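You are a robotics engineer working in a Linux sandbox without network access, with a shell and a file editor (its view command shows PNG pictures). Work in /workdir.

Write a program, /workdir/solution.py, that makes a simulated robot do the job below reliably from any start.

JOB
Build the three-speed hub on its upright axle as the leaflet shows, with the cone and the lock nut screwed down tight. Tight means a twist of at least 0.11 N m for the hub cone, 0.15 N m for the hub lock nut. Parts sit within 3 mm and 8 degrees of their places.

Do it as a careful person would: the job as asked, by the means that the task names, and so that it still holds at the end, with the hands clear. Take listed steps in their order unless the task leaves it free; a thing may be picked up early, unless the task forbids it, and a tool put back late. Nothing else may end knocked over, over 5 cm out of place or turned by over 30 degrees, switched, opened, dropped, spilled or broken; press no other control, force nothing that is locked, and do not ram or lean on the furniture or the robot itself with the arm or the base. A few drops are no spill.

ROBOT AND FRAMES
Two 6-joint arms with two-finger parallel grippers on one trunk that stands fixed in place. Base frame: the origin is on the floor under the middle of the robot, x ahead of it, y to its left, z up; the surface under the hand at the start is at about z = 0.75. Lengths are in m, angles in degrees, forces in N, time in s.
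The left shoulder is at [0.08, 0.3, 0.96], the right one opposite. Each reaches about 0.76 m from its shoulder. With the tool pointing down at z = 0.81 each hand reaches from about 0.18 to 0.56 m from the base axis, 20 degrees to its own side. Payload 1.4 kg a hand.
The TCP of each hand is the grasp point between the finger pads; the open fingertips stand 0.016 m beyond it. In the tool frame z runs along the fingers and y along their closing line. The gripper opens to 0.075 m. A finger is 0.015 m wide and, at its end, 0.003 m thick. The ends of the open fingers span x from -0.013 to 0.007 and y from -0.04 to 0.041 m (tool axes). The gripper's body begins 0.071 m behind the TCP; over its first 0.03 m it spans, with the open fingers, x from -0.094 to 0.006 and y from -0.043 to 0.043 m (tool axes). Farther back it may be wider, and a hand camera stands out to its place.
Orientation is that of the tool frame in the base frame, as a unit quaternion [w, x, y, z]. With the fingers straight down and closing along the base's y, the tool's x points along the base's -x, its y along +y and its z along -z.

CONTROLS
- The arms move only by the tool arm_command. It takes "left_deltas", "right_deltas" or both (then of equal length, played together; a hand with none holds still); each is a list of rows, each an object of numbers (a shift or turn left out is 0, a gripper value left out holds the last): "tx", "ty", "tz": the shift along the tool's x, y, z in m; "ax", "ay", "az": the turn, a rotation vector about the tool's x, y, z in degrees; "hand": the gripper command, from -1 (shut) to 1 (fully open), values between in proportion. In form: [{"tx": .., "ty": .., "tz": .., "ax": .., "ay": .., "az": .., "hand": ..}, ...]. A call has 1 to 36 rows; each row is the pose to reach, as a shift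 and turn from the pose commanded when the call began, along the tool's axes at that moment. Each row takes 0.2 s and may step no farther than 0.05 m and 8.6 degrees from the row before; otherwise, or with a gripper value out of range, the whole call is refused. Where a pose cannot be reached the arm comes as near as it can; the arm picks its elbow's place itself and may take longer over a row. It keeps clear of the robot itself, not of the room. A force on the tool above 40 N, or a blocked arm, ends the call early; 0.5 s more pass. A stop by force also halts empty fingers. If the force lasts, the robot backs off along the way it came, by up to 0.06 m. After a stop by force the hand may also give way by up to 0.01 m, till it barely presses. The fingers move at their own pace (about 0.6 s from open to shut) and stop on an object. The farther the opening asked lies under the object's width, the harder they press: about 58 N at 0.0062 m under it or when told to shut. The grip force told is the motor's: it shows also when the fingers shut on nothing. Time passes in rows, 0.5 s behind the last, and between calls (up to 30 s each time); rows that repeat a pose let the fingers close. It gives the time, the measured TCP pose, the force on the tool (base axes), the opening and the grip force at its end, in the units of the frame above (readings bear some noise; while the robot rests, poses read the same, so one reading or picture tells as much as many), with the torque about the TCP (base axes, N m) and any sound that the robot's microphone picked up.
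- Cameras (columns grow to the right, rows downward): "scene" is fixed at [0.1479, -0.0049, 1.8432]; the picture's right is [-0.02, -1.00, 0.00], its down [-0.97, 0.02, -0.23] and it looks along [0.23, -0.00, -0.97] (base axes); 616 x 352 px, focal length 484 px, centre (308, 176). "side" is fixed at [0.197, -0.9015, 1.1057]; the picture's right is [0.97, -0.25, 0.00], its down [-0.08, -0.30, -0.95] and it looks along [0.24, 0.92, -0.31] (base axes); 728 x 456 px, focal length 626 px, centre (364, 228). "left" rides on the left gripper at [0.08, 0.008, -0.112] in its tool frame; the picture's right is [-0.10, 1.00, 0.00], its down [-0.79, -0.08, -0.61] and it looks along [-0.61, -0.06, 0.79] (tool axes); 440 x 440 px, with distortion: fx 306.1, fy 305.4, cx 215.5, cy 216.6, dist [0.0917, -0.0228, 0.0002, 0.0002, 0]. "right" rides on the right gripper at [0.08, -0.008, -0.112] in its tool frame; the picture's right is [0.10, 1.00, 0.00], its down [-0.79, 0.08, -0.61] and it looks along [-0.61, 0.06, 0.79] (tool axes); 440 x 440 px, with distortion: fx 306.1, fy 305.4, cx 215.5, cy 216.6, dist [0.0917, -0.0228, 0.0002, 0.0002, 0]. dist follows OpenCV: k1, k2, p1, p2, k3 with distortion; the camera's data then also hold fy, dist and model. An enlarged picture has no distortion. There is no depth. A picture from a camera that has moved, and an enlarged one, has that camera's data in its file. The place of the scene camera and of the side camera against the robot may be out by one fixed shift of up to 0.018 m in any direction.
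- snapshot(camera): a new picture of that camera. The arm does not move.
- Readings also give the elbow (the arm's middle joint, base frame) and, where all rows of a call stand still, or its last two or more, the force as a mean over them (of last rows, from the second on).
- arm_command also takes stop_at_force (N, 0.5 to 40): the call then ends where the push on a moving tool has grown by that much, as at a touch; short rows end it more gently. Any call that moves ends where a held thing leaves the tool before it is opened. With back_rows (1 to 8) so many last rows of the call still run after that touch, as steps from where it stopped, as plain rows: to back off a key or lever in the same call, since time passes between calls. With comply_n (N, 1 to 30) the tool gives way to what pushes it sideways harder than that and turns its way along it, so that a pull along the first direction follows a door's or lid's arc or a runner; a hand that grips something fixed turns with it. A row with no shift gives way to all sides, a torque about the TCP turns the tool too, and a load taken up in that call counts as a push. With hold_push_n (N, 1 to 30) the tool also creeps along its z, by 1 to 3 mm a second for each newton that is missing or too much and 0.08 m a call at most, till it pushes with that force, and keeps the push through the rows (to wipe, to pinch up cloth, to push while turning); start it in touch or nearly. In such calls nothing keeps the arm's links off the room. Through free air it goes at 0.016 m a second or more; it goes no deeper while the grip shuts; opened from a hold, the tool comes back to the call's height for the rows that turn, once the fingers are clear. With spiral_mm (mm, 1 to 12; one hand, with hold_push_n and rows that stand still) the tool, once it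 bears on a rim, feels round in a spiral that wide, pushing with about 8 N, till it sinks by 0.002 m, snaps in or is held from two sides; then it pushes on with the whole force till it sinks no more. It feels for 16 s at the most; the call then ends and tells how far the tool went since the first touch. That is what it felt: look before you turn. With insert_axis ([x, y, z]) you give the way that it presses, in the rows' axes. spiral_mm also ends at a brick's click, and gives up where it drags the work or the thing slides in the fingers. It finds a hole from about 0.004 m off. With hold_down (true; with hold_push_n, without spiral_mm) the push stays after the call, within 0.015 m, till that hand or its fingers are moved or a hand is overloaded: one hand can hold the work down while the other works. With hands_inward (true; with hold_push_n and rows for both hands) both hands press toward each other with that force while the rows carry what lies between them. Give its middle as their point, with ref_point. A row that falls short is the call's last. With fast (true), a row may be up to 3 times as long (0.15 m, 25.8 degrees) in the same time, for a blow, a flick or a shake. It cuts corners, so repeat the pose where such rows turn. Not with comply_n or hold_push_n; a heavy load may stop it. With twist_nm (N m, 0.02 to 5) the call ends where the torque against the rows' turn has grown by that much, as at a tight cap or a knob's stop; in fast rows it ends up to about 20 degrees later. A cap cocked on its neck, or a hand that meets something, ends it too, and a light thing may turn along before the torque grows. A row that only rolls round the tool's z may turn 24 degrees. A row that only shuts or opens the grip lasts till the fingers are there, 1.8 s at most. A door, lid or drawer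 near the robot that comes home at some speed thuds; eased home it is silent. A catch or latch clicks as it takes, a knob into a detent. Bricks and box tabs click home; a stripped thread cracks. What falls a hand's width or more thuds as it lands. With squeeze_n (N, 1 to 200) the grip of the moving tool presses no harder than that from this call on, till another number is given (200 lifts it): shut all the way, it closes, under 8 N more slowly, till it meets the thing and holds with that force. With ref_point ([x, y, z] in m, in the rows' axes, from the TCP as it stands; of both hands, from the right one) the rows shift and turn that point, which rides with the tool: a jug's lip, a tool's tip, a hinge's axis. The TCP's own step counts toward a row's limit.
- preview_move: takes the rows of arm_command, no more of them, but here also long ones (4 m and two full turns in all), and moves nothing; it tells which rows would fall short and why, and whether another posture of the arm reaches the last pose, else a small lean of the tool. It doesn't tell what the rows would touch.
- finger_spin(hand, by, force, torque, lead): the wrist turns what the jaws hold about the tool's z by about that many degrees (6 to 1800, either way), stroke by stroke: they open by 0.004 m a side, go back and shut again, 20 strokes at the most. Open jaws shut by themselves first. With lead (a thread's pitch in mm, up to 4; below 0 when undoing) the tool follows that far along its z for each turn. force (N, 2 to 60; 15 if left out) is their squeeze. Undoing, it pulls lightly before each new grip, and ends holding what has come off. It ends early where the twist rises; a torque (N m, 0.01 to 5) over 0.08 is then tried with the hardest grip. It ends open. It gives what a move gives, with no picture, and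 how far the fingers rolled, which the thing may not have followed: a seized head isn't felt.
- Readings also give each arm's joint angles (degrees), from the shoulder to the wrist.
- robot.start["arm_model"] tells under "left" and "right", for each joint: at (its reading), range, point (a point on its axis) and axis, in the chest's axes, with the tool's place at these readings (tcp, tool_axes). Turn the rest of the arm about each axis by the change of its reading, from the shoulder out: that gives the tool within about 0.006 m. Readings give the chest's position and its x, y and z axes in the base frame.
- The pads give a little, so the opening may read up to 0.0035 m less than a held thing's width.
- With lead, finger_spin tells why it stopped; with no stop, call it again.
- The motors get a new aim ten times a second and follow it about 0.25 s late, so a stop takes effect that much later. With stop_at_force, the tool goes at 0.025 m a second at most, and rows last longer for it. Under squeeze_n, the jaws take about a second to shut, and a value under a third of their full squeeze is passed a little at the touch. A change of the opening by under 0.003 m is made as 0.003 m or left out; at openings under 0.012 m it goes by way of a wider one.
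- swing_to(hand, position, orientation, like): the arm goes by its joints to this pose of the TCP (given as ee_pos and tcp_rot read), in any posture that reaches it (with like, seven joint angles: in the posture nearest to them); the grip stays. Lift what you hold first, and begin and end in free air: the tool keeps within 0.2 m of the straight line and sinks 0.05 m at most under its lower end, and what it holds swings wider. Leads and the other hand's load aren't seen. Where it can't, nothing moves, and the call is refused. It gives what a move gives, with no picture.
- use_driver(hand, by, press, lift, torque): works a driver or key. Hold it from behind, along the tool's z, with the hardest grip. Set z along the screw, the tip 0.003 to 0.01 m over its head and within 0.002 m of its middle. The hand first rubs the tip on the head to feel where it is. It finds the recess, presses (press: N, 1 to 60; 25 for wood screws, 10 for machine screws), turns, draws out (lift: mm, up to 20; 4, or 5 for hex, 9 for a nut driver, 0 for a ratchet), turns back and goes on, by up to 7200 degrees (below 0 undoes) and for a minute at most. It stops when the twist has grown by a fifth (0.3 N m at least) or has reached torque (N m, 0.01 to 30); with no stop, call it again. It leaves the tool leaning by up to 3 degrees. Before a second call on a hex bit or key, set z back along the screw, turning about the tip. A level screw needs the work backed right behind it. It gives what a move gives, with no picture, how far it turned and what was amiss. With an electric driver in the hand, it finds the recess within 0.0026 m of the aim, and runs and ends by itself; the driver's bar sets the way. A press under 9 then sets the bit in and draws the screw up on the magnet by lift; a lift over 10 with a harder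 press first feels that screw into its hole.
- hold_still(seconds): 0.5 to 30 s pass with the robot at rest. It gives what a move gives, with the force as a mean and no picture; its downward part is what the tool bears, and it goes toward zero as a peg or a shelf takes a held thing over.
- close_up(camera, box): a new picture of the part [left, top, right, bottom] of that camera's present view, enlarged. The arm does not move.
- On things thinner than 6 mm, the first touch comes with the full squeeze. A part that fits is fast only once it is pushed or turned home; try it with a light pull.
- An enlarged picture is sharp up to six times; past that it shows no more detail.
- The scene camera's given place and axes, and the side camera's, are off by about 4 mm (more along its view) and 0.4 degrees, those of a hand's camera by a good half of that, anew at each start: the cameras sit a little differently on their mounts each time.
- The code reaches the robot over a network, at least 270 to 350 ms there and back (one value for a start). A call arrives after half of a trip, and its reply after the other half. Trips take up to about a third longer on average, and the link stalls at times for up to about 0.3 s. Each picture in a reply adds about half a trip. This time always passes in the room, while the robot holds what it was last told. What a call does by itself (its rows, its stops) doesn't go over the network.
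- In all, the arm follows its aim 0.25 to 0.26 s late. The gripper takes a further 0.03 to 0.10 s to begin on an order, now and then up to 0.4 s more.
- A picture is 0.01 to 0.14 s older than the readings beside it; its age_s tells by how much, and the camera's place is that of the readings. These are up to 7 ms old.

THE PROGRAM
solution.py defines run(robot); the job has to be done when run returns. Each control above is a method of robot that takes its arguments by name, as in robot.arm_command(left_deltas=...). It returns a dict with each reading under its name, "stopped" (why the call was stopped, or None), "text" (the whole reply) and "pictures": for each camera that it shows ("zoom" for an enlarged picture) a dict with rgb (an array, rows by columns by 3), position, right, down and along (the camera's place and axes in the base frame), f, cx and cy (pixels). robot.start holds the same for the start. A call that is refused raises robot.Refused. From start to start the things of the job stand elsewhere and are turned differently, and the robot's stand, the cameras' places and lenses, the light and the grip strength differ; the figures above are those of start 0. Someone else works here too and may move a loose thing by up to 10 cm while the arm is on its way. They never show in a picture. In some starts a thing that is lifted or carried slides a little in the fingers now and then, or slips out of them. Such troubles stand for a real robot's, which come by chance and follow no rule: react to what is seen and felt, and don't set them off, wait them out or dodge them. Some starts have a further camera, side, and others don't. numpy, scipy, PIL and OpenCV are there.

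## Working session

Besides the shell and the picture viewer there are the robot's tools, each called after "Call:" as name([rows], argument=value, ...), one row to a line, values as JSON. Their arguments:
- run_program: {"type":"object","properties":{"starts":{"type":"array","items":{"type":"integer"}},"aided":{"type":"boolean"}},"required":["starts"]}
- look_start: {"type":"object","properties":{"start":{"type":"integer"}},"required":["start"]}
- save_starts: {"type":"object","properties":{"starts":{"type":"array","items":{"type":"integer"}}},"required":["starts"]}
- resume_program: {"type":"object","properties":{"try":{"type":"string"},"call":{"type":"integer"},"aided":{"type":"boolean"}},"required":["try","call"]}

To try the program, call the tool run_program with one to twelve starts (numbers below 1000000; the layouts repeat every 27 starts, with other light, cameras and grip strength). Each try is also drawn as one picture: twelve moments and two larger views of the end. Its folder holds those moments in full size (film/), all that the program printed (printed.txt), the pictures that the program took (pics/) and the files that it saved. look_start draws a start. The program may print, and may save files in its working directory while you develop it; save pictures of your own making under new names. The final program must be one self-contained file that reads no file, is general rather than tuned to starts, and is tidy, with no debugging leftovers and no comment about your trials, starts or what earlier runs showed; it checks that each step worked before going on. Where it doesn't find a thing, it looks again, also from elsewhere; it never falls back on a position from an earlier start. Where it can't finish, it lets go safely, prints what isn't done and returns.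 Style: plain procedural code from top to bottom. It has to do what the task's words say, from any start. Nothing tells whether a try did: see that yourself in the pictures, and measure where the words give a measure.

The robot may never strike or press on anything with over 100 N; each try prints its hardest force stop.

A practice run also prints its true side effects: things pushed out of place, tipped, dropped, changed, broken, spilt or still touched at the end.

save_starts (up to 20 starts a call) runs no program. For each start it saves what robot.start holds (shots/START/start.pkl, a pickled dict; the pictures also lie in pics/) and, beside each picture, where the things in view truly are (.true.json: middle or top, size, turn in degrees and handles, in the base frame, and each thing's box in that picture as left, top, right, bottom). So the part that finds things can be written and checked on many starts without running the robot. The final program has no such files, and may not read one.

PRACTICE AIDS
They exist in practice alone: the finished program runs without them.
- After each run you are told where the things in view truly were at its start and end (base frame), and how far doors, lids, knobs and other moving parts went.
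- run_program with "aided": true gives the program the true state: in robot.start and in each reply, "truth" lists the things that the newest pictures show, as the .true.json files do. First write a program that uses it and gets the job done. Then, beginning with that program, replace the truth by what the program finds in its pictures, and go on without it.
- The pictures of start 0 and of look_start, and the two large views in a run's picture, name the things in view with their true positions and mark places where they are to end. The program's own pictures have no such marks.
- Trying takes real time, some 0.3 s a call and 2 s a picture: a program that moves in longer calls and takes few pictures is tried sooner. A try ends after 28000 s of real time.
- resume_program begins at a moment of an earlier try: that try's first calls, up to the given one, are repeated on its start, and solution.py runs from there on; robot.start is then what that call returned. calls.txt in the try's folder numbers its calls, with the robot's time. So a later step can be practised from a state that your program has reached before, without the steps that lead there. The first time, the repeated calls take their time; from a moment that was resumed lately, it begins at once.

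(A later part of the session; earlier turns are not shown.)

```bash
cd /workdir; cat src/g_search.py
```

```text
# ---------------------------------------------------------------- telling parts from the wood

WOOD = np.array([0.20, 0.32], np.float32)
# For each colour: its tint against the wood, and the least and the most that it stands out.
COLOURS = {"brass": ((0.08, 0.6), 0, 2), "grey": ((-0.2, -0.3), 0, 0.7), "blue": ((-0.34, -0.68), 0.55, 2),
           "green": ((-0.9, 0.1), 0.4, 3), "red": ((0.66, -0.2), 0.3, 3)}
# The gear ring's wall may mirror the wood, so that only its top stands out.
GEAR_RING_TOP = [slab(41.9, 42.4, 24.2, 21)]
KINDS = list({kind.name: kind for kind in ORDER}.values())


def against_wood(view):
    """Each pixel's tint less that of the wood round it, and how far apart the two are."""
    tint = (tints(view)[..., :2] - view.arm.grey).astype(np.float32)
    coarse = cv2.resize(tint, (55, 55), interpolation=cv2.INTER_AREA)
    wood = np.broadcast_to(WOOD, coarse.shape)
    for blur, within in ((25, 0.18), (8, 0.12), (5, 0.1)):
        like = (np.linalg.norm((coarse - wood) * (1.5, 1), axis=2, keepdims=True) < within).astype(np.float32)
        weight = cv2.GaussianBlur(like, (0, 0), blur)[..., None]
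        wood = (cv2.GaussianBlur(coarse * like, (0, 0), blur) + 0.01 * wood) / (weight + 0.01)
    tint = tint - cv2.resize(wood, tint.shape[1::-1])
    return tint, np.linalg.norm(tint * (1.5, 1), axis=2)


def silhouette(view, shape, T, shrink=1):
    """The pixels that a shape or a tuple of convex solids covers at pose T (camera frame)."""
    mask = np.zeros((view.rgb.shape[0] // shrink, view.rgb.shape[1] // shrink), np.uint8)

    def pixels(points):
        return (((to_pixels(view, apply(T, points)) + 0.5) / shrink - 0.5).clip(-3000, 3000) * 8).round().astype(np.int32)

    for piece in shape:
        if isinstance(shape, tuple):
            cv2.fillConvexPoly(mask, cv2.convexHull(pixels(piece.corners)), 1, shift=3)
        else:
            for z in np.linspace(piece["low"], piece["high"], 2 + int((piece["high"] - piece["low"]) / 1.5)):
                cv2.fillPoly(mask, [pixels(np.c_[loop, np.full(len(loop), z)]) for loop in piece["loops"]], 1, shift=3)
    return mask


def grown(mask, radius):
    return cv2.dilate(mask.astype(np.uint8), cv2.getStructuringElement(cv2.MORPH_ELLIPSE, (2 * int(radius) + 1,) * 2))


def quartered(image):
    return cv2.resize(image.astype(np.float32), None, fx=0.25, fy=0.25, interpolation=cv2.INTER_AREA)


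def summed(image, mask):
    """For each pixel: the sum of the image under the mask laid over it."""
    return cv2.filter2D(image.astype(np.float32), -1, mask.astype(np.float32), borderType=cv2.BORDER_CONSTANT)


def colour_map(tint, apart, colour):
    """For each pixel: 1 if it has a part's colour, 0 if it is wood, a little for any other colour."""
    middle, least, most = COLOURS[colour]
    alike = (tint @ unit(np.array(middle)) > 0.8 * np.linalg.norm(tint, axis=2)) & (apart > least) & (apart < most)
    return np.clip((apart - 0.08) / 0.1, 0, 1) * np.where(alike, 1.0, 0.25)


def known_pixels(job, view, margin):
    """The pixels that show the gripper, the stand, the leaflet or a part already found, widened by margin millimetres."""
    back, size = inverse(view.eye), np.array(view.rgb.shape[1::-1])
    mask = silhouette(view, gripper_solids(view.arm.width, 2.5)[:-1], inverse(view.arm.mount))
    for shape, T in [(STAND + AXLE, job.stand), (job.leaflet, np.eye(4))] + [(part.kind.shape, part.pose) for part in job.parts]:
        depth = max((back @ T)[2, 3], 200) if isinstance(shape, list) else 400
        off_middle = np.abs(to_pixels(view, (back @ T)[:3, 3]) - size / 2)
        if isinstance(shape, tuple) or (off_middle < size / 2 + 170 * view.f / depth).all():
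            mask |= grown(silhouette(view, shape, back @ T), 1 + margin * view.f / depth)
    return mask > 0


def slide(view, shape, at, maps):
    """Slides a shape's silhouette over the picture. Returns how well it fills a patch of its colour, and the pose there."""
    like, odd, free = maps
    T = inverse(view.eye) @ at
    inside = silhouette(view, shape, T, 4)
    ring = grown(inside, 2 + view.f / T[2, 3]) - grown(inside, 1)
    if not inside.any():
        return 0.0, at
    x, y, w, h = cv2.boundingRect(ring | inside)
    inside, ring = inside[y:y + h, x:x + w], ring[y:y + h, x:x + w]
    fill = summed(like * free, inside) / np.maximum(summed(free, inside), 0.75 * inside.sum())
    fill -= summed(odd * free, ring) / np.maximum(summed(free, ring), 1)
    row, column = np.unravel_index(fill.argmax(), fill.shape)
    shift = 4 * np.array([column - x - w // 2, row - y - h // 2])
    return fill.max(), pose(on_level(view, to_pixels(view, T[:3, 3]) + shift, TABLE) - at[:3, 3]) @ at


def fit_lying(view, kind, at, reach, screens):
    """Fits a part that lies near a pose, whichever way it is turned. Returns its pose and the share of its edges found."""
    spread = (reach, reach, 1, 0.3, 0.3, 5 if kind.period else 0.01)
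    fits = [locate([view], kind.shape, at, spread, reach, screens)]
    if kind.period:
        back, middle = inverse(view.eye), pose((kind.middle, 0, 0))
        turned = [fits[0][0] @ middle @ spin(turn) @ inverse(middle) for turn in np.arange(7.5, kind.period - 3, 7.5)]
        turned.sort(key=lambda T: -edge_score(view, kind.shape, back @ T))
        fits += [locate([view], kind.shape, T, spread, 2, screens) for T in turned[:1 + int(kind.period // 120)]]
    T, found = max(fits, key=lambda fit: fit[1])
    return pose(T[:3, 3], (0, 0, heading(T[:, 0]))), found


def identify(job, view):
    """The best match between a kind of part and something unknown in an enlarged picture, as a part with its score."""
    tint, apart = against_wood(view)
    free, odd = quartered(~known_pixels(job, view, 1.5)), quartered(apart > 0.16)
    likes = {colour: quartered(colour_map(tint, apart, colour)) for colour in COLOURS}
    guesses = []
    for kind in KINDS:
        middle = on_level(view, np.array(view.rgb.shape[1::-1]) / 2, TABLE + kind.height / 2) * (1, 1, 0) + UP * TABLE
        yaws = np.arange(0, kind.period or 1, 6.5 if kind is DRIVER else 15 if kind in (PAWL, CLUTCH) else 30)
        slid = [slide(view, shape, pose(middle, (0, 0, yaw)) @ pose((-kind.middle, 0, 0)), (likes[kind.colour], odd, free))
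                for yaw in yaws for shape in [kind.shape] + [GEAR_RING_TOP] * (kind is GEAR_RING)]
        guesses.append((*max(slid, key=lambda guess: guess[0]), kind))
    parts = []
    for fill, at, kind in sorted(guesses, key=lambda guess: -guess[0])[:4]:
        if fill > 0.2:
            T, found = fit_lying(view, kind, at, 3, screens_near(job, at[:3, 3]))
            T[2, 3] = TABLE
            parts.append(SimpleNamespace(kind=kind, pose=T, score=found * (0.5 + 0.5 * fill), fitted=False, done=False,
                                         base=None, seat=None, way=None))
    note("identify", view, sorted(parts, key=lambda part: -part.score))
    return max(parts, key=lambda part: part.score, default=None)


# ---------------------------------------------------------------- searching the table

CELL = 5
CELLS = np.stack(np.meshgrid(np.arange(170, 900, CELL), np.arange(-660, 661, CELL), [TABLE], indexing="ij"), -1)[:, :, 0]
LEAFLET = np.r_[box((-3, 250), (-220, 220), (0,)), box((110, 150), (-220, 220), (270,))]


def within_table(job, points):
    return ((points[..., :2] > job.table[0]) & (points[..., :2] < job.table[1])).all(-1)


def map_room(job, wood, looked):
    """Takes the table's edges from where wood was seen, and the leaflet from the wide patch behind the stand without any."""
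    solid = cv2.morphologyEx(wood.astype(np.uint8), cv2.MORPH_OPEN, np.ones((5, 5)))
    xs, ys = CELLS[solid.sum(1) > 12, 0, 0], CELLS[0, solid.sum(0) > 12, 1]
    if len(xs) and len(ys):
        job.table = np.array([(xs.min(), ys.min()), (xs.max(), ys.max())])
        job.walls = walls(max(ys.max(), 400), max(xs.max(), 760))
    offsets = np.stack(np.meshgrid(*[np.arange(-250, 251, CELL)] * 2, indexing="ij"), -1)
    behind_stand, best = (CELLS[..., 0] > job.stand[0, 3] + 70) & (np.abs(CELLS[..., 1] - job.stand[1, 3]) < 250), 1.35
    for yaw in range(-20, 21, 2):
        depth, side = offsets @ toward(yaw)[:2], np.abs(offsets @ toward(yaw + 90)[:2])
        inside = (depth > 0) & (depth < 80) & (side < 210)
        around = (depth > -30) & (depth < 80) & (side < 240) & ~inside
        score = behind_stand * (summed(looked & ~wood, inside / inside.sum()) + summed(wood, around / around.sum()))
        if score.max() > best:
            best, foot = score.max(), pose(CELLS.reshape(-1, 3)[score.argmax()], (0, 0, yaw))
            job.leaflet = (convex(apply(foot, LEAFLET)),)


def wood_cells(view, apart, gripper):
    """The cells of the table that a picture shows as bare wood, and those that it shows at all."""
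    local = apply(inverse(view.eye), CELLS)
    pixels, near = to_pixels(view, local), (local[..., 2] > 50) & (np.linalg.norm(local, axis=2) < 700)
    plain = (apart < 0.11) & (np.linalg.norm((tints(view)[..., :2] - view.arm.grey - WOOD) * (1.5, 1), axis=2) < 0.22)
    plain &= grown(cv2.erode(np.uint8(apart > 0.16), np.ones((2, 2))), 3) == 0
    return (near & (sample(np.float32(image & ~gripper), pixels) > 0.9) for image in (plain, np.ones_like(plain)))


def odd_patches(job, view, apart, gripper):
    """The places and widths of patches on the table that are neither wood nor anything known, the largest first."""
    rows, columns = np.indices(apart.shape)
    odd = (apart > 0.16) & ~known_pixels(job, view, 5) & within_table(job, on_level(view, np.dstack([columns, rows]), TABLE))
    odd = cv2.morphologyEx(odd.astype(np.uint8), cv2.MORPH_OPEN, np.ones((2, 2)))
    odd = cv2.morphologyEx(odd, cv2.MORPH_CLOSE, np.ones((5, 5)))
    count, labels, stats, _ = cv2.connectedComponentsWithStats(odd)
    cut = grown(gripper, 2) > 0
    cut[:3] = cut[:, :3] = cut[:, -3:] = True
    patches = []
    for k in 1 + np.argsort(-stats[1:count, cv2.CC_STAT_AREA]):
        place = on_level(view, stats[k, :2] + stats[k, 2:4] / 2, TABLE + 8)
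        scale = apply(inverse(view.eye), place)[2] / view.f
        area, width = stats[k, cv2.CC_STAT_AREA] * scale ** 2, stats[k, 2:4].max() * scale
        near = np.linalg.norm(place - view.eye[:3, 3]) < 580
        if near and area > max(45, 0.1 * width ** 2) and width < 190 and not cut[labels == k].any():
            patches.append((place, width))
    return patches


def middle_of(part):
    return apply(part.pose, (part.kind.middle, 0, 0))


def cut_off(view, part):
    pixels = to_pixels(view, apply(inverse(view.eye) @ part.pose, part.kind.studs))
    return (pixels < 2).any() or (pixels > np.array(view.rgb.shape[1::-1]) - 3).any()


def name_patch(job, arm, place, width):
    """Enlarges a patch and notes the parts in it. Tells whether there were any."""
    view, count = close_up(arm, place, 1.3 * width + 25), len(job.parts)
    while (part := identify(job, view)) is not None and part.score > 0.44:
        if cut_off(view, part):
            whole = identify(job, close_up(arm, middle_of(part) + UP * part.kind.height / 2, 2.6 * part.kind.radius + 25))
            part = whole if whole is not None and whole.score > 0.44 else part
        rivals = [other for other in job.parts if not other.fitted
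                  and np.linalg.norm((middle_of(other) - middle_of(part))[:2]) < 0.7 * (other.kind.radius + part.kind.radius)]
        if any(other.score >= part.score for other in rivals):
            break
        job.parts = [other for other in job.parts if all(other is not rival for rival in rivals)] + [part]
        note("FOUND", part.kind.name, middle_of(part)[:2], heading(part.pose[:, 0]), part.score)
    return len(job.parts) > count


def lookouts(arm):
    """Poses high above the table from which the arm can look over it."""
    poses = [tool_pose(arm.points[0] * (1, 1, 0) + reach * toward(yaw) + (0, 0, 1000), yaw, pitch)
             for reach, yaw, pitch in product(range(170, 471, 60), arm.outward * np.arange(-75, 61, 15), (-12, 0, 12, 24))]
    return [T for T in poses if 170 < T[0, 3] < 530 and arm.outward * T[1, 3] > 0 and reaches(arm, T, 5)]


def in_sight(arm, T, cells, screens):
    """Which cells the camera sees from near by and past the shut fingers and the screens, with the tool at T."""
    eye = T @ arm.mount
    local = apply(inverse(eye), cells)
    across, down = np.abs(local[:, 0]) / np.maximum(local[:, 2], 1), local[:, 1] / np.maximum(local[:, 2], 1)
    seen = (across < 0.62) & (down > -0.62) & (down < np.minimum(0.3, 1.3 * across - 0.24))
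    seen &= np.linalg.norm(local, axis=1) < 530
    seen[seen] = ~covered(screens, cells[seen], eye[:3, 3])
    return seen


def tall_things(job):
    solids = [apply(job.stand, prism(10, 0, AXLE_TIP)), apply(job.stand, box((-22, 22), (-26, 26), (0, 20)))]
    solids += [apply(part.pose, prism(part.kind.radius, 0, part.kind.height))
               for part in job.parts if part.pose[2, 3] + part.kind.height > TABLE + 20]
    return tuple(convex(corners) for corners in solids) + job.leaflet


def taken_cells(job):
    """The cells under and close round the stand, the leaflet and the parts already found."""
    taken = (np.abs(apply(inverse(job.stand), CELLS)[..., :2]) < (42, 62)).all(2)
    for solid in job.leaflet:
        taken |= distance_to(solid, CELLS.reshape(-1, 3) + 5 * UP).reshape(taken.shape) < 8
    for part in job.parts:
        taken |= np.linalg.norm((CELLS - middle_of(part))[..., :2], axis=2) < part.kind.radius + 7
    return taken


def go_to_lookout(job, weights, least):
    """Moves the arm that can see most of the weighted cells for the shortest way. Returns it, or None if none sees enough."""
    cells, weights, screens = CELLS[weights > 0], weights[weights > 0], tall_things(job)
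    stride, options = 1 + len(cells) // 1200, []
    for arm in job.arms:
        other = other_arm(job, arm)
        for T in arm.lookouts:
            gain = stride * weights[::stride] @ in_sight(arm, T, cells[::stride], screens)
            way = np.linalg.norm(difference(T, arm.aim) * (1, 1, 1, 4, 4, 4))
            if gain > least and way > 50:
                options.append((gain / (600 + way + np.linalg.norm(difference(parking_pose(other), other.aim)[:3])), arm, T))
    for _, arm, T in sorted(options, key=lambda option: -option[0]):
        if clearance(job, T, gripper_solids(0), job.fixed_points) > 15:
            make_room(job, arm, T)
            if arm.opening:
                set_fingers(arm, 0, squeeze_n=200)
            if plan_route(job, arm, arm.aim, T):
                travel(job, arm, T)
                return arm
    return None


def missing(job):
    return [kind for kind in KINDS if sum(part.kind is kind for part in job.parts) < sum(other is kind for other in ORDER)]


def search(job, near=None, mapping=False):
    """Looks over the table, or the part of it near a point, for parts not yet found; with mapping, also for its edges."""
    area = (np.abs(CELLS[..., 1] - job.stand[1, 3]) < 500) & (CELLS[..., 0] < 770)
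    area &= True if near is None else np.linalg.norm(CELLS[..., :2] - near[:2], axis=2) < 135
    wood, looked, tries, puzzles = np.zeros_like(area), np.zeros_like(area), np.zeros(area.shape), []
    for _ in range(30 if near is None else 6):
        unknown = area & ~wood & ~taken_cells(job) & (within_table(job, CELLS) | (mapping & ~looked))
        unknown = cv2.morphologyEx(unknown.astype(np.uint8), cv2.MORPH_OPEN, np.ones((2, 2))) > 0
        if not missing(job):
            unknown &= mapping & ~looked
        arm = go_to_lookout(job, unknown * 0.3 ** tries, 2 if missing(job) else 400)
        if arm is None:
            break
        view = snapshot(arm)
        apart, gripper = against_wood(view)[1], silhouette(view, gripper_solids(arm.width, 2.5)[:-1], inverse(arm.mount)) > 0
        bare, shown = wood_cells(view, apart, gripper)
        wood, looked = wood | bare, looked | shown
        tries += in_sight(arm, arm.aim, CELLS.reshape(-1, 3), tall_things(job)).reshape(area.shape)
        if mapping:
            map_room(job, wood, looked)
        note("scan", job, view, wood, looked, unknown)
        done = []
        while missing(job):
            patches = [(place, width) for place, width in odd_patches(job, view, apart, gripper)
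                       if sum(np.linalg.norm(place - other) < 15 for other in puzzles + 2 * done) < 2]
            if not patches:
                break
            done.append(patches[0][0])
            if not name_patch(job, arm, *patches[0]):
                puzzles.append(patches[0][0])
```

```bash
cd /workdir; cat src/h_plan.py
```

```text
# ---------------------------------------------------------------- choosing how to hold a part

FINGER_GAP = 4.0
SWING_GAP = 7.5
OVER_BASE = 5.4  # the height at which the fingertips pass over the stand's base plate
CROSSING = 150.0  # how far a hand may reach into the other's half
PITCHES = (0, 10, 20, 25, 30, 35, 40, 45, 50)
# The least and the best lean of the hand, where it takes more than usual to keep it off the axle.
LEANS = {LARGE_CAGE.name: (35, 45), DRIVER.name: (35, 45), BALL_RING.name: (50, 50), SPRING.name: (30, 43), CLUTCH.name: (30, 40),
         CARRIER.name: (25, 36), PLANET.name: (35, 40), GEAR_RING.name: (25, 32)}
TIP, SUN = (AXLE_TIP, 1.6), (SUN_TOP, 0.9)
# For each kind: the heights of its underside at which it has to be lined up, each with the millimetres allowed.
GATES = {LARGE_CAGE.name: (TIP, SUN), DRIVER.name: (TIP, SUN), BALL_RING.name: ((AXLE_TIP, 4), (54.4, 0.45)),
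         SPRING.name: (TIP, SUN), CLUTCH.name: (TIP, SUN), CARRIER.name: (TIP, SUN), PLANET.name: ((99, 0.5),),
         GEAR_RING.name: ((AXLE_TIP, 4), (92, 0.7)), PLATE.name: (TIP, (99, 0.5)), PAWL.name: ((109, 0.5),),
         SHELL.name: ((AXLE_TIP, 4), (109, 1.5), (92, 0.7)), SMALL_CAGE.name: ((AXLE_TIP, 0.7),),
         CONE.name: ((AXLE_TIP, 0.6),), SPACER.name: ((AXLE_TIP, 0.7),), NUT.name: ((AXLE_TIP, 0.6),)}
# For each kind: the height of its underside when it is home.
SEATS = {LARGE_CAGE.name: 28.3, DRIVER.name: 29.6, BALL_RING.name: 38.4, SPRING.name: 54.7, CLUTCH.name: 63.4, CARRIER.name: 72,
         PLANET.name: 79.7, GEAR_RING.name: 49.4, PLATE.name: 91.8, PAWL.name: 99.7, SHELL.name: 42.5, SMALL_CAGE.name: 121.7,
         CONE.name: 130, SPACER.name: 140.2, NUT.name: 148.2}
# Parts that fit closely round another part.
GUIDES = {BALL_RING.name: DRIVER, GEAR_RING.name: CARRIER, SHELL.name: GEAR_RING}
# The twists in N m at which screwing stops: well above tight, well below what harms the thread.
TWISTS = {CONE.name: 0.2, NUT.name: 0.26}
# Parts that go onto pins: the kind that carries the pins, and the seats in its frame.
PINNED = {PLANET.name: (CARRIER, PLANET_PINS), PAWL.name: (PLATE, [T @ spin(8) for T in PAWL_PINS]),
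          PLATE.name: (CARRIER, [spin(angle) @ pose((0, 0, 20)) for angle in (0, 120, 240)])}


def fitted(job, kind):
    return [part for part in job.parts if part.kind is kind and part.fitted]


def lying(job, kind):
    return [part for part in job.parts if part.kind is kind and not part.fitted]


def above_seat(part):
    return part.pose[2, 3] - TABLE - SEATS[part.kind.name]


def free_pins(job, kind):
    """The part whose pins take this kind, and the free seats on it."""
    if kind.name not in PINNED:
        return None, []
    base, seats = PINNED[kind.name]
    return fitted(job, base)[0], [seat for seat in seats if not any(part.seat is seat for part in fitted(job, kind))]


def width_of(kind, grip):
    return 8.0 if kind is PAWL and abs(wrap(grip, 180)) < 45 else kind.width


def hold_of(kind, grip, pitch, lowest=0.0):
    """The tool's pose in a part's frame: the pads' lowest corner at the foot of the band, the part amid the pads."""
    low, high = max(kind.band[0], lowest), kind.band[1]
    slope, height = np.tan(np.radians(pitch)), min(5, (high - low) / 2 + 1)
    front = 13 * np.cos(np.radians(pitch)) + (height - 13 * np.sin(np.radians(pitch))) * np.tan(np.radians(30 - pitch))
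    front = min(front, height / max(slope, 0.01))
    T = tool_pose((0, 0, 0), grip, pitch)
    foot = (kind.middle, 0, low + max(0, -13 * np.sin(np.radians(pitch))))
    return pose(foot - toward(grip) * (front - height * slope) / 2 - apply(T, (6, 0, 15))) @ T


def line_of_sight(arm):
    eye = arm.stated_mount[:3, 3]
    return convex(np.r_[box(*[(-3, 3)] * 3) + eye, box(*[(-5, 5)] * 3) + 0.3 * eye + (0, 0, 6)])


def best_grips(job, arm, part, at, pitch, grips, most=1, gap=FINGER_GAP, lowest=0.0):
    """The grips by which the arm can take a part that lies at a pose, the most natural first, with their costs.

    The fingers come down with that gap to the part, no lower than lowest, and need about as much room on their outside.
    """
    if arm.outward * at[1, 3] < -CROSSING:
        return []
    points = obstacles(job, arm, part, parking_pose(other_arm(job, arm)))
    points = points[(np.linalg.norm(points[:, :2] - at[:2, 3], axis=1) < 230) & (points[:, 2] > TABLE + lowest - 0.3)]
    turns = {grip: abs(wrap(heading(at[:, 0]) + grip - bearing(arm, at[:3, 3]))) for grip in grips}
    found, sight = [], line_of_sight(arm)
    for grip in sorted((grip for grip in grips if turns[grip] < 115), key=turns.get):
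        if len(found) >= most and turns[grip] / 40 > sorted(found)[most - 1][0]:
            break
        T = at @ hold_of(part.kind, grip, pitch, lowest)
        solids, room = gripper_solids(width_of(part.kind, grip) + 2 * gap) + (sight,), 50
        for height in (0, 15, 40, 80):
            room = min(room, clearance(job, raised(T, height), solids, points, floor=False)) if room > gap - 1.5 else room
        near_trunk = min(distance_to(TRUNK[0], apply(T, solid.corners)).min() for solid in solids) < 25
        if room > gap - 1.5 and reaches(arm, T) and reaches(arm, raised(T, 45)) and not (near_trunk and meets_body(arm, T)):
            found.append((turns[grip] / 40 + max(0, 10 - room) / 3 + stretch(arm, T) / 9, grip))
    return sorted(found)[:most]


def over_seat(job, kind, yaw, grip, height):
    """A part's pose at a height over its seat, when the hand holds it by grip and heads along yaw. Pins are on the near side."""
    T = spin(yaw - grip)
    if kind is PAWL:
        T = T @ inverse(PINNED[kind.name][1][0])
        T = pose(-T[:3, 3]) @ spin(yaw - grip)
    if kind is PLANET:
        T = pose(-np.hypot(*PLANET_PINS[0][:2, 3]) * toward(yaw)) @ T
    return pose((*job.stand[:2, 3], TABLE + height - T[2, 3])) @ T


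def base_turn(job, kind, yaw, grip):
    """The least turn of the pins' bearer that brings a free seat under a part brought along yaw, and that seat."""
    base, seats = free_pins(job, kind)
    T = inverse(job.stand) @ over_seat(job, kind, yaw, grip, 0)
    places = [inverse(job.stand) @ base.pose @ seat for seat in seats]
    pointer = 3 if kind is PLANET else 0
    turns = [wrap(heading(T[:, pointer]) - heading(place[:, pointer])) for place in places]
    best = int(np.argmin(np.abs(turns)))
    return turns[best], seats[best]


def turning_cost(job, kind, yaw, grip):
    """The cost of turning the pins' bearer for a part. For the plate it can't be turned: the gear ring covers it by then."""
    turn = abs(base_turn(job, kind, yaw, grip)[0]) if kind.name in PINNED else 0
    return 0 if turn <= 6 else np.inf if kind is PLATE else 1.5 + turn / 120


def over_hub(job, T, within=45):
    return np.linalg.norm(T[:2, 3] - job.stand[:2, 3]) < within


def off_hub(job, points):
    return points[np.linalg.norm(points[:, :2] - job.stand[:2, 3], axis=1) > 40]


def best_berths(job, arm, kind, pitch):
    """The headings along which the arm can bring a part to its seat, the best watched first, with their costs."""
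    watcher, gates = other_arm(job, arm), GATES[kind.name]
    points, solids = off_hub(job, obstacles(job, arm, None, watcher.post)), gripper_solids(kind.width + 2 * FINGER_GAP)
    heights = gates[0][0] + 14, max(gates[-1][0] - 5, SEATS[kind.name])
    natural, found = bearing(arm, job.stand[:3, 3]), []
    for yaw in natural + np.arange(-50, 51, 10):
        poses = [over_seat(job, kind, yaw, 90, height) @ hold_of(kind, 90, pitch) for height in heights]
        if all(reaches(arm, T) for T in poses) and min(clearance(job, T, solids, points) for T in poses) > 3:
            crossing = abs(yaw - yaw_of(watcher.post))
            found.append((abs(crossing - 55) / 20 + abs(yaw - natural) / 40 + stretch(arm, poses[0]) / 7, yaw))
    return sorted(found)


def choose_way(job, part, at, berths, gap=FINGER_GAP):
    """The cheapest way to take a part from a pose straight to its seat, or None."""
    kind, ways = part.kind, []
    lowest, liked = LEANS.get(kind.name, (20, 30))
    for arm in job.arms:
        for pitch in sorted((pitch for pitch in PITCHES if pitch >= lowest), key=lambda pitch: abs(pitch - liked)):
            if (arm.side, pitch) not in berths:
                berths[arm.side, pitch] = best_berths(job, arm, kind, pitch)
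            least = abs(pitch - liked) / 8 + extent(arm, at[:3, 3]) / 400 + 0.7 * job.tried.count((arm.side, pitch))
            if not berths[arm.side, pitch] or any(way.cost < least + berths[arm.side, pitch][0][0] for way in ways):
                continue
            grips = [90] if kind is PAWL else kind.grips
            ends = {grip: min((cost + turning_cost(job, kind, yaw, grip), yaw) for cost, yaw in berths[arm.side, pitch])
                    for grip in grips}
            grips = [grip for grip in grips if ends[grip][0] < np.inf]
            for cost, grip in best_grips(job, arm, part, at, pitch, grips, 6 if kind is PLATE else 1, gap):
                ways.append(SimpleNamespace(cost=least + cost + ends[grip][0], arm=arm, pitch=pitch, grip=grip, gap=gap,
                                            lowest=0.0, yaw=ends[grip][1]))
    return min(ways, key=lambda way: way.cost, default=None)


def awkward(kind):
    """The cost above which a part is rather moved to a better place first."""
    return 8 if kind.name in PINNED else 6


def free_spots(job, part):
    """Places on the table to put a part down between two grips, the roomiest and nearest to the robot's middle first."""
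    points = obstacles(job, job.arms[0], part, pose((0, 0, 3000)))[:, :2]
    spots = [np.array([x, y]) for x in range(300, 481, 20) for y in job.stand[1, 3] + np.arange(-240, 241, 20)]
    rooms = [np.linalg.norm(points - spot, axis=1).min() - part.kind.radius for spot in spots]
    costs = [np.hypot(spot[0] - 380, spot[1]) / 5 - min(room, 70) for spot, room in zip(spots, rooms)]
    chosen = []
    for k in np.argsort(costs, kind="stable"):
        if rooms[k] > 25 and tuple(spots[k]) not in job.tried and all(np.linalg.norm(spots[k] - other) > 55 for other in chosen):
            chosen.append(spots[k])
    return chosen[:10]


def picks(job, part, gap, lowest=0.0):
    """The ways in which a hand can take a part from the table, wherever it is to go."""
    most = 2 if part.kind is PAWL else 1
    for pitch, arm in product(PITCHES + (-10, -20), job.arms):
        least = abs(pitch) / 10 if lowest else abs(pitch - 20) / 15
        least += extent(arm, part.pose[:3, 3]) / 400 + 2 * job.tried.count((arm.side, pitch))
        for cost, grip in best_grips(job, arm, part, part.pose, pitch, part.kind.grips, most, gap, lowest):
            yield SimpleNamespace(cost=least + cost, arm=arm, pitch=pitch, grip=grip, gap=gap, lowest=lowest)


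def choose_relay(job, part, berths, gap, limit):
    """A way to put a part down where it can be taken anew for its seat at a cost under the limit, or None."""
    kind, best = part.kind, None
    options = sorted(picks(job, part, gap), key=lambda pick: pick.cost)[:8]
    for spot in free_spots(job, part):
        rated = set()
        for pick in options:
            for turn in (0, 30, -30, 60, -60, 90, -90):
                yaw = round((bearing(pick.arm, spot) + turn - pick.grip) / 15) * 15
                at, key = pose((*spot, TABLE), (0, 0, yaw)) @ pose((-kind.middle, 0, 0)), yaw % 360 if kind is PAWL else 0
                if key not in rated and best_grips(job, pick.arm, part, at, pick.pitch, [pick.grip]):
                    rated.add(key)
                    way = choose_way(job, part, at, berths, FINGER_GAP + 1.5)
                    if way and way.cost < limit:
                        best, limit = SimpleNamespace(**vars(pick), at=at, spot=tuple(spot)), way.cost
                        if limit < awkward(kind) - 2:
                            return best
    return best


def hemmed_in(job, part):
    """Tells whether a part lies so near the stand that the hub, as it will be when the part is due, keeps the fingers from it."""
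    due = ORDER.index(part.kind)
    hub = [SimpleNamespace(kind=kind, pose=raised(job.stand, SEATS[kind.name])) for kind in ORDER[:due]]
    then = SimpleNamespace(**{**vars(job), "parts": hub + [other for other in job.parts if ORDER.index(other.kind) >= due]})
    return over_hub(job, part.pose, 130) and not any(picks(then, part, 2.5))


def choose_rescue(job, part):
    """The best way to take a part away from the stand, if need be with a finger over its base plate; or None."""
    styles = ((0, FINGER_GAP, 0), (1, 2.5, 0), (2, FINGER_GAP, OVER_BASE),
              (2.5, 2.5, OVER_BASE), (3, 1.5, 0), (5, 1.5, OVER_BASE))
    options = [(pick.cost + cost, pick) for cost, gap, lowest in styles for pick in picks(job, part, gap, lowest)]
    return min(options, key=lambda option: option[0])[1] if options else None


def swing_range(job, arm, part, pitch):
    """The widest run of headings along which the arm can hold a part that sits on the axle, with the other arm parked."""
    points, solids = obstacles(job, arm, part, parking_pose(other_arm(job, arm))), gripper_solids(part.kind.width + 2 * SWING_GAP)
    points = np.r_[off_hub(job, points), apply(job.stand, studs(AXLE[-1:]))]
    natural, ends = bearing(arm, part.pose[:3, 3]), []
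    for sense in (-1, 1):
        angle = 0
        while abs(angle) <= 75:
            T = pose(part.pose[:3, 3]) @ hold_of(part.kind, natural + angle, pitch)
            if not reaches(arm, T, 5) or stretch(arm, T) > 17 or clearance(job, T, solids, points) < 4:
                break
            angle += 5 * sense
        ends.append(natural + angle - 5 * sense)
    return ends


def choose_swing(job, part, least=30):
    """The arm, the pitch and the headings for turning a part on the axle."""
    options = [(arm, pitch, *swing_range(job, arm, part, pitch)) for arm in job.arms for pitch in (25, 30, 35, 40, 45)]
    arm, pitch, low, high = max(options, key=lambda option: min(option[3] - option[2], 130) - option[1] / 2)
    if high - low < least:
        raise Trouble(f"no arm can turn the {part.kind.name}")
    return SimpleNamespace(arm=arm, pitch=pitch, low=low, high=high)
```

```bash
cd /workdir; sed -n 1,330p src/i_handle.py
```

```text
# ---------------------------------------------------------------- taking a part and letting it go

def screens_near(job, point, *without):
    """The things round a point that may hide it, as (shape, pose); the stand comes last."""
    without += tuple(arm.held for arm in job.arms)
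    things = [(part.kind.shape, part.pose) for part in job.parts if all(part is not other for other in without)]
    return [(shape, T) for shape, T in things if np.linalg.norm(T[:2, 3] - point[:2]) < 130] + [(STAND + AXLE, job.stand)]


def look_at_part(job, arm, part, reach):
    """Measures a lying part afresh with the arm's camera."""
    kind = part.kind
    middle = apply(part.pose, (kind.middle, 0, kind.height / 2))
    view = close_up(arm, middle, np.hypot(2 * kind.radius, kind.height) + 2 * reach + 8)
    spread, screens = (reach, reach, 1, 0.3, 0.3, 5 if kind.period else 0.01), screens_near(job, middle, part)
    seen, found = locate([view], kind.shape, part.pose, spread, reach, screens, tries=3)
    if reach > 5 and kind.period >= 60:
        turned, better = fit_lying(view, kind, seen, 2, screens)
        if better > max(found + 0.03, 0.5):
            seen, found = turned, better
    note("look", arm, view, kind, seen, found, difference(seen, part.pose))
    if found < (0.3 if np.linalg.norm((seen - part.pose)[:2, 3]) < 5 else 0.42):
        raise Lost(part, "is not where it lay")
    part.pose = pose(seen[:3, 3], (0, 0, heading(seen[:, 0])))


def tilt_freedom(kind):
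    """How freely a fit may tilt a held part. The spring's slanted end turns would fake a tilt."""
    return 0.003 if kind is SPRING else 1


def look_in_hand(job, arm):
    """Measures how the held part sits in the fingers, also where it has tipped between them. Returns how far it has moved."""
    kind, tool = arm.held.kind, tool_now(arm)
    middle = apply(tool @ arm.grip, (kind.middle, 0, kind.height / 2))
    view = close_up(arm, middle, np.hypot(2 * kind.radius, kind.height) + 18)
    spread, screens = (2, 2, 2, *[4 * tilt_freedom(kind)] * 2, 4 if kind.period else 0.01), screens_near(job, middle)
    seen, found = locate([view], kind.shape, view.tool @ arm.grip, spread, 5, screens, tries=4)
    if found < 0.45:
        pivot = inverse(arm.hold) @ pose((kind.middle, 0, np.mean(kind.band)))
        for tilt in (-8, 8, -16, 16, -24, 24):
            grip = pose(pivot[:3, 3], (0, tilt, 0)) @ pose(-pivot[:3, 3]) @ arm.grip
            tipped, better = locate([view], kind.shape, view.tool @ grip, spread, 8, screens)
            if better > max(found + 0.05, 0.45):
                seen, found = tipped, better
    change = difference(seen, view.tool @ arm.grip)
    note("hand", arm, view, kind, seen, found, change)
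    if found < 0.27 or lean_of(arm.hold @ inverse(view.tool) @ seen) > 11:
        raise Trouble(f"the {kind.name} does not sit right in the fingers")
    arm.grip = inverse(view.tool) @ seen
    return change


def aim_past(arm, goal, change):
    """The aim after a change, but no farther past the goal than friction and load can ask: more would push on something."""
    aim = nudged(arm.aim, change)
    past = (aim - goal)[:3, 3]
    return pose(np.r_[past[:2] * min(0, 13 / max(np.hypot(*past[:2]), 1) - 1), max(0, -11 - past[2])]) @ aim


def steer(arm, goal, within, tries=3):
    """Brings the tool to a pose nearby, aiming past it as far as the joints' friction and the load ask."""
    for _ in range(tries):
        error = difference(goal, tool_now(arm))
        note("+", error[:3].round(1))
        turned = np.abs(error[3:]).max() > 0.6
        if np.hypot(*error[:2]) < within and abs(error[2]) < 1 and not turned:
            break
        if not move(arm, aim_past(arm, goal, error * np.repeat((1, turned), 3)), step=4, settle=0):
            raise Trouble(f"the {arm.side} hand met something")
    note("steer", np.round(difference(goal, tool_now(arm)), 1))


def home_in(arm, goal, within, aside=4.5):
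    """Brings the tool exactly to a pose nearby. It comes from above and from the left, so that friction and play repeat."""
    for _ in range(4):
        error = difference(goal, tool_now(arm))
        shares = (1 if np.abs(error[:3]).max() > 1.5 else 0.6, np.abs(error[3:]).max() > 0.6)
        aim = aim_past(arm, goal, error * np.repeat(shares, 3))
        way = [pose(left * toward(yaw_of(aim) + 90) + up * UP) @ aim
               for left, up in ((aside, 10), (aside, 10), (0.45 * aside, 8), (0, 6), (0, 4), (0, 2))]
        way = [T for T in way if reaches(arm, T, 0.5)] + [aim]
        if not follow(arm, between(arm, arm.aim, way[0], 12)[:-1] + way):
            raise Trouble(f"the {arm.side} hand met something")
        error = difference(goal, tool_now(arm))
        note("+", error[:3].round(1))
        if np.hypot(*error[:2]) < within and abs(error[2]) < max(1.3, within) and np.abs(error[3:]).max() < 0.9:
            break
    note("steer", error.round(1))


def close_on(job, arm, part, hold, width):
    """Brings the fingers exactly round a lying part and shuts them; higher up, if they catch something wider below.

    Returns the hold that they have got.
    """
    opening = arm.opening
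    for _ in range(3):
        for allowed in (1.3, 1.3, 2, 2, 2.5, 3.5):
            steer(arm, part.pose @ hold, 0.9)
            if np.abs(difference(part.pose @ hold, tool_now(arm))[:3]).max() > 2:
                home_in(arm, part.pose @ hold, 1.2, 0)
            look_at_part(job, arm, part, 3)
            off = np.abs(difference(part.pose @ hold, tool_now(arm))[:3]).max()
            if off < allowed:
                break
        if off > 3.5:
            raise Trouble(f"the fingers can't get round the {part.kind.name}")
        set_fingers(arm, 0)
        note("width", arm.width, arm.reply[arm.side + "_grasp_force"])
        if -4.5 < arm.width - width < 2.5:
            return hold
        if arm.width < width:
            break
        set_fingers(arm, opening)
        hold = raised(hold, 1.2)
        move(arm, raised(arm.aim, 5), settle=0)
    raise Lost(part, "was missed by the fingers")


def take(job, part, way):
    """Picks a part up from the table."""
    arm, kind = way.arm, part.kind
    hold, width = hold_of(kind, way.grip, way.pitch, way.lowest), width_of(kind, way.grip)
    job.tried.append((arm.side, way.pitch))
    above = kind.height - kind.band[0] + 12
    make_room(job, arm, raised(part.pose @ hold, above))
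    set_fingers(arm, width + 2 * way.gap, squeeze_n=15 if way.lowest else 200)
    travel(job, arm, raised(part.pose @ hold, above))
    planned = part.pose
    look_at_part(job, arm, part, 15)
    turn = heading(part.pose[:, 0]) - heading(planned[:, 0])
    if kind.period >= 60 and abs(wrap(turn, kind.period)) > 15:
        raise Trouble(f"the {kind.name} lies otherwise than thought")
    if kind.period:
        part.pose = part.pose @ spin(wrap(turn, kind.period) - turn)
    steer(arm, raised(part.pose @ hold, above - 5), 1.5, 2)
    if not move(arm, raised(arm.aim, 6 - above), step=7, settle=0):
        raise Trouble(f"the fingers met something on their way to the {kind.name}")
    try:
        arm.hold = close_on(job, arm, part, hold, width)
    except Trouble:
        part.pose = planned
        raise
    arm.held, arm.grip, arm.bias = part, inverse(tool_now(arm)) @ part.pose, np.eye(4)
    arm.grip[1, 3] = inverse(hold)[1, 3]
    for rise in (24, 14, 14):
        if held_height(arm) < 11 and not move(arm, raised(arm.aim, rise), step=8, settle=1):
            raise Trouble(f"the {kind.name} did not come up")
    look_in_hand(job, arm)


def held_pose(arm):
    return arm.bias @ tool_now(arm) @ arm.grip


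def held_height(arm):
    return held_pose(arm)[2, 3] - TABLE


def ease(arm):
    """Takes back what the tool is aimed below its place, so that it does not spring down when it comes free."""
    pressed = tool_now(arm)[2, 3] - arm.aim[2, 3]
    if pressed > 4:
        move(arm, raised(arm.aim, pressed - 2), settle=0)


def let_go(arm):
    """Opens the fingers a little and lifts them off the part."""
    ease(arm)
    part = arm.held
    part.pose, arm.held = held_pose(arm), None
    set_fingers(arm, arm.width + 1 + 2 * FINGER_GAP)
    move(arm, raised(tool_now(arm), part.kind.height - part.kind.band[0] + 12), step=8, settle=0)


def lower(arm, height, step, guided=0.0, press=12.0):
    """Lowers the held part to a height, kept on its line for the first guided millimetres. Tells whether it got there.

    Where the part catches, the tool is aimed past it by press millimetres at the most.
    """
    line = held_pose(arm)
    slack = press - max(0, tool_now(arm)[2, 3] - arm.aim[2, 3])
    while (left := held_height(arm) - height) > 0.7 and slack > 0:
        off = (line - held_pose(arm))[:3, 3]
        down = np.clip(left, 2, step if left > 15 else min(step, 5))
        if not move(arm, nudged(arm.aim, np.r_[0.7 * off[:2] * (off[2] < guided), -down, 0, 0, 0]), step=6, settle=0):
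            return False
        slack = min(press, slack - down + left - (held_height(arm) - height))
        note("+", np.r_[-(line - held_pose(arm))[:2, 3], held_height(arm), arm.reply[arm.side + "_force"][2]].round(1))
    note("lower", height)
    return left <= 0.7


def wiggle(arm, middle, radius, twist=0.0):
    """Draws the aim once round a small circle, twisting to and fro, so that a part that bears on a rim finds its way in."""
    angles = np.arange(0, 450, 45)
    sizes = np.minimum(np.minimum(np.arange(1, 11), np.arange(10, 0, -1)) / 2, 1)
    follow(arm, [nudged(middle, size * np.r_[radius * toward(angle), 0, 0, twist * np.sin(np.radians(2 * angle))])
                 for angle, size in zip(angles, sizes)] + [middle])


def work_down(arm, height, step, guided=0.0, near=0.0):
    """Lowers the held part to a height, or to within near of it, wiggling it where it catches. Tells whether it got there."""
    line, wiggles = held_pose(arm), 0
    while not lower(arm, height, step, guided) and held_height(arm) > height + near:
        caught = held_height(arm)
        while held_height(arm) > caught - 1.5:
            if wiggles == 4:
                return False
            wiggles += 1
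            back = np.clip((line - held_pose(arm))[:3, 3], -4, 4) * (1, 1, 0) * (guided > 0)
            keyed = arm.held.kind in (CLUTCH, CARRIER, PLANET, GEAR_RING, PLATE, PAWL)
            wiggle(arm, pose(back) @ arm.aim, 1.5 + 1.5 * wiggles, 1.5 * wiggles * keyed)
            note("wiggle", wiggles, (held_pose(arm) - line)[:2, 3], held_height(arm), arm.reply[arm.side + "_force"])
        guided = 0
    return True


def put_down(job, arm, at):
    """Sets the held part down on the table. One that has tipped in the fingers is let go when its rim touches."""
    part = arm.held
    arm.grip, arm.bias = inverse(arm.hold), np.eye(4)
    make_room(job, arm, raised(at, 25) @ arm.hold)
    travel(job, arm, raised(at, 25) @ arm.hold)
    lower(arm, -2, 6, press=7)
    if held_height(arm) > 6 + 0.4 * part.kind.radius:
        raise Trouble(f"the {part.kind.name} does not get down to the table")
    let_go(arm)
    part.pose = upright(part.pose, 0, part.pose)
    look_at_part(job, arm, part, 8)


# ---------------------------------------------------------------- lining a part up, with the other hand's camera watching

def find_post(job, arm):
    """The pose from which the arm watches the axle without being in the way."""
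    target, points = apply(job.stand, (0, 0, 100)), np.r_[job.fixed_points, apply(job.stand, SHELL.studs)]
    options = [(abs(turn) / 12 + abs(pitch - 32) / 10 + abs(distance - 400) / 35, bearing(arm, target) + turn, pitch, distance)
               for turn in range(-30, 31, 6) for pitch in (26, 32, 38, 44) for distance in (350, 375, 400, 430)]
    for _, yaw, pitch, distance in sorted(options):
        T = viewpoint(arm, target, yaw, pitch, distance, np.tan(np.radians(52.5 - pitch - 34)))
        if reaches(arm, T, 5) and clearance(job, T, gripper_solids(WIDEST), points) > 15:
            return T
    raise Trouble(f"the {arm.side} arm has no place to watch from")


def make_room(job, arm, goal):
    """Parks the other arm unless it stands at its post and this arm's goal is well away from there."""
    other = other_arm(job, arm)
    if not at_post(other) or arm.outward * (goal[1, 3] - other.aim[1, 3]) < 200:
        park(job, other)


def at_post(arm):
    return arm.post is not None and np.abs(difference(arm.aim, arm.post)).max() < 1


def watch(job, arm):
    """Takes the arm to its post and ties its camera to the stand."""
    if at_post(arm) and arm.opening == WIDEST:
        return
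    travel(job, arm, arm.post, settle=1)
    set_fingers(arm, WIDEST)
    view, worker = close_up(arm, apply(job.stand, (0, 0, 60)), 220), other_arm(job, arm)
    screens = screens_near(job, job.stand[:3, 3])[:-1] + [(gripper_solids(worker.width, 0.8), tool_now(worker))]
    seen, found = locate([view], STAND + AXLE, job.stand, (2, 2, 2, 0.2, 0.2, 0.2), 4, screens, (1.5, 0.7, 0.4), tries=3)
    note("anchor", arm, view, SimpleNamespace(shape=STAND + AXLE, name="stand"), seen, found, difference(seen, job.stand))
    arm.bias = job.stand @ inverse(seen) if found > 0.4 else np.eye(4)


def upright(over, height, like):
    """An upright pose over one pose, at a height above the table, and turned like another."""
    return pose((*over[:2, 3], TABLE + height), (0, 0, heading(like[:, 0])))


def set_pose(job, part, T):
    """Gives a part of the hub a new pose; what sits on its pins goes along."""
    for other in job.parts:
        if other.fitted and other.base is part:
            set_pose(job, other, T @ inverse(part.pose) @ other.pose)
    part.pose = T


def measure(job, arm, base=None):
    """Sees the held part and what it goes onto (the axle, or the part base) with both cameras. Tells how clear it was."""
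    watcher, kind = other_arm(job, arm), arm.held.kind
    focus = apply(tool_now(arm) @ arm.grip, (kind.middle, 0, kind.height / 2 - 6))
    field = max(2 * kind.radius + 18, kind.height + 32, 0 if base is None else 56)
    own, other = close_up(arm, focus, field), close_up(watcher, focus, field + 20)
    screens = screens_near(job, focus, base)[:-1]
    centred = job.stand if base is None else upright(job.stand, SEATS[base.kind.name], base.pose)

    def unpack(x):
        tool = pose(x[6:9]) @ own.tool
        return tool, nudged(tool @ arm.grip, x[:6]), centred if base is None else nudged(centred, x[12:])

    def layout(x):
        tool, held, target = unpack(x)
        entries = []
        for view, eye in ((own, tool @ arm.mount), (other, pose(x[9:12]) @ watcher.bias @ other.eye)):
            back = inverse(eye)
            shapes = [(kind.shape, back @ held), (AXLE, back @ job.stand)]
            shapes += [] if base is None else [(base.kind.shape, back @ target)]
            covers = [(shape, back @ T) for shape, T in screens] + [view.hand]
            covers += [] if view is own else [(own.hand[0], back @ tool)]
            entries += [(view, shape, T, covers + shapes[:k] + shapes[k + 1:]) for k, (shape, T) in enumerate(shapes)]
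        return entries

    spread = np.r_[0.6, 0.6, 0.6, [1.5 * tilt_freedom(kind)] * 2, 1.5 if kind.period else 0.01, 1.5, 1.5, 1.5, 0.4, 0.4, 0.4,
                   [] if base is None else (0.3, 0.3, 0.3, 0.2, 0.2, 2)]
    fit = fit_edges(layout, spread, np.r_[np.zeros(6), arm.bias[:3, 3], np.zeros(len(spread) - 9)])
    note("first", fit[0][6:9], np.array(fit[2]))
    x, _, found = refit_shifted(layout, spread, fit, 6, 6)
    tool, held, target = unpack(x)
    note("measure", layout(x), x, np.array(found))
    arm.bias, arm.grip = pose(x[6:9]), inverse(tool) @ held
    if base is not None:
        set_pose(job, base, target)
    return found[0]


def line_up(job, arm, height, tolerance):
    """Brings the held part upright over its seat, its underside at a height. Each try is allowed a little more."""
    part, kind = arm.held, arm.held.kind
    base = fitted(job, GUIDES[kind.name])[0] if kind.name in GUIDES else part.base
    base = base if height < AXLE_TIP else None
    for slack in (1, 1, 1.3, 1.6, 2, 2.5, 3):
        if measure(job, arm, base) < 0.3:
            look_in_hand(job, arm)
```

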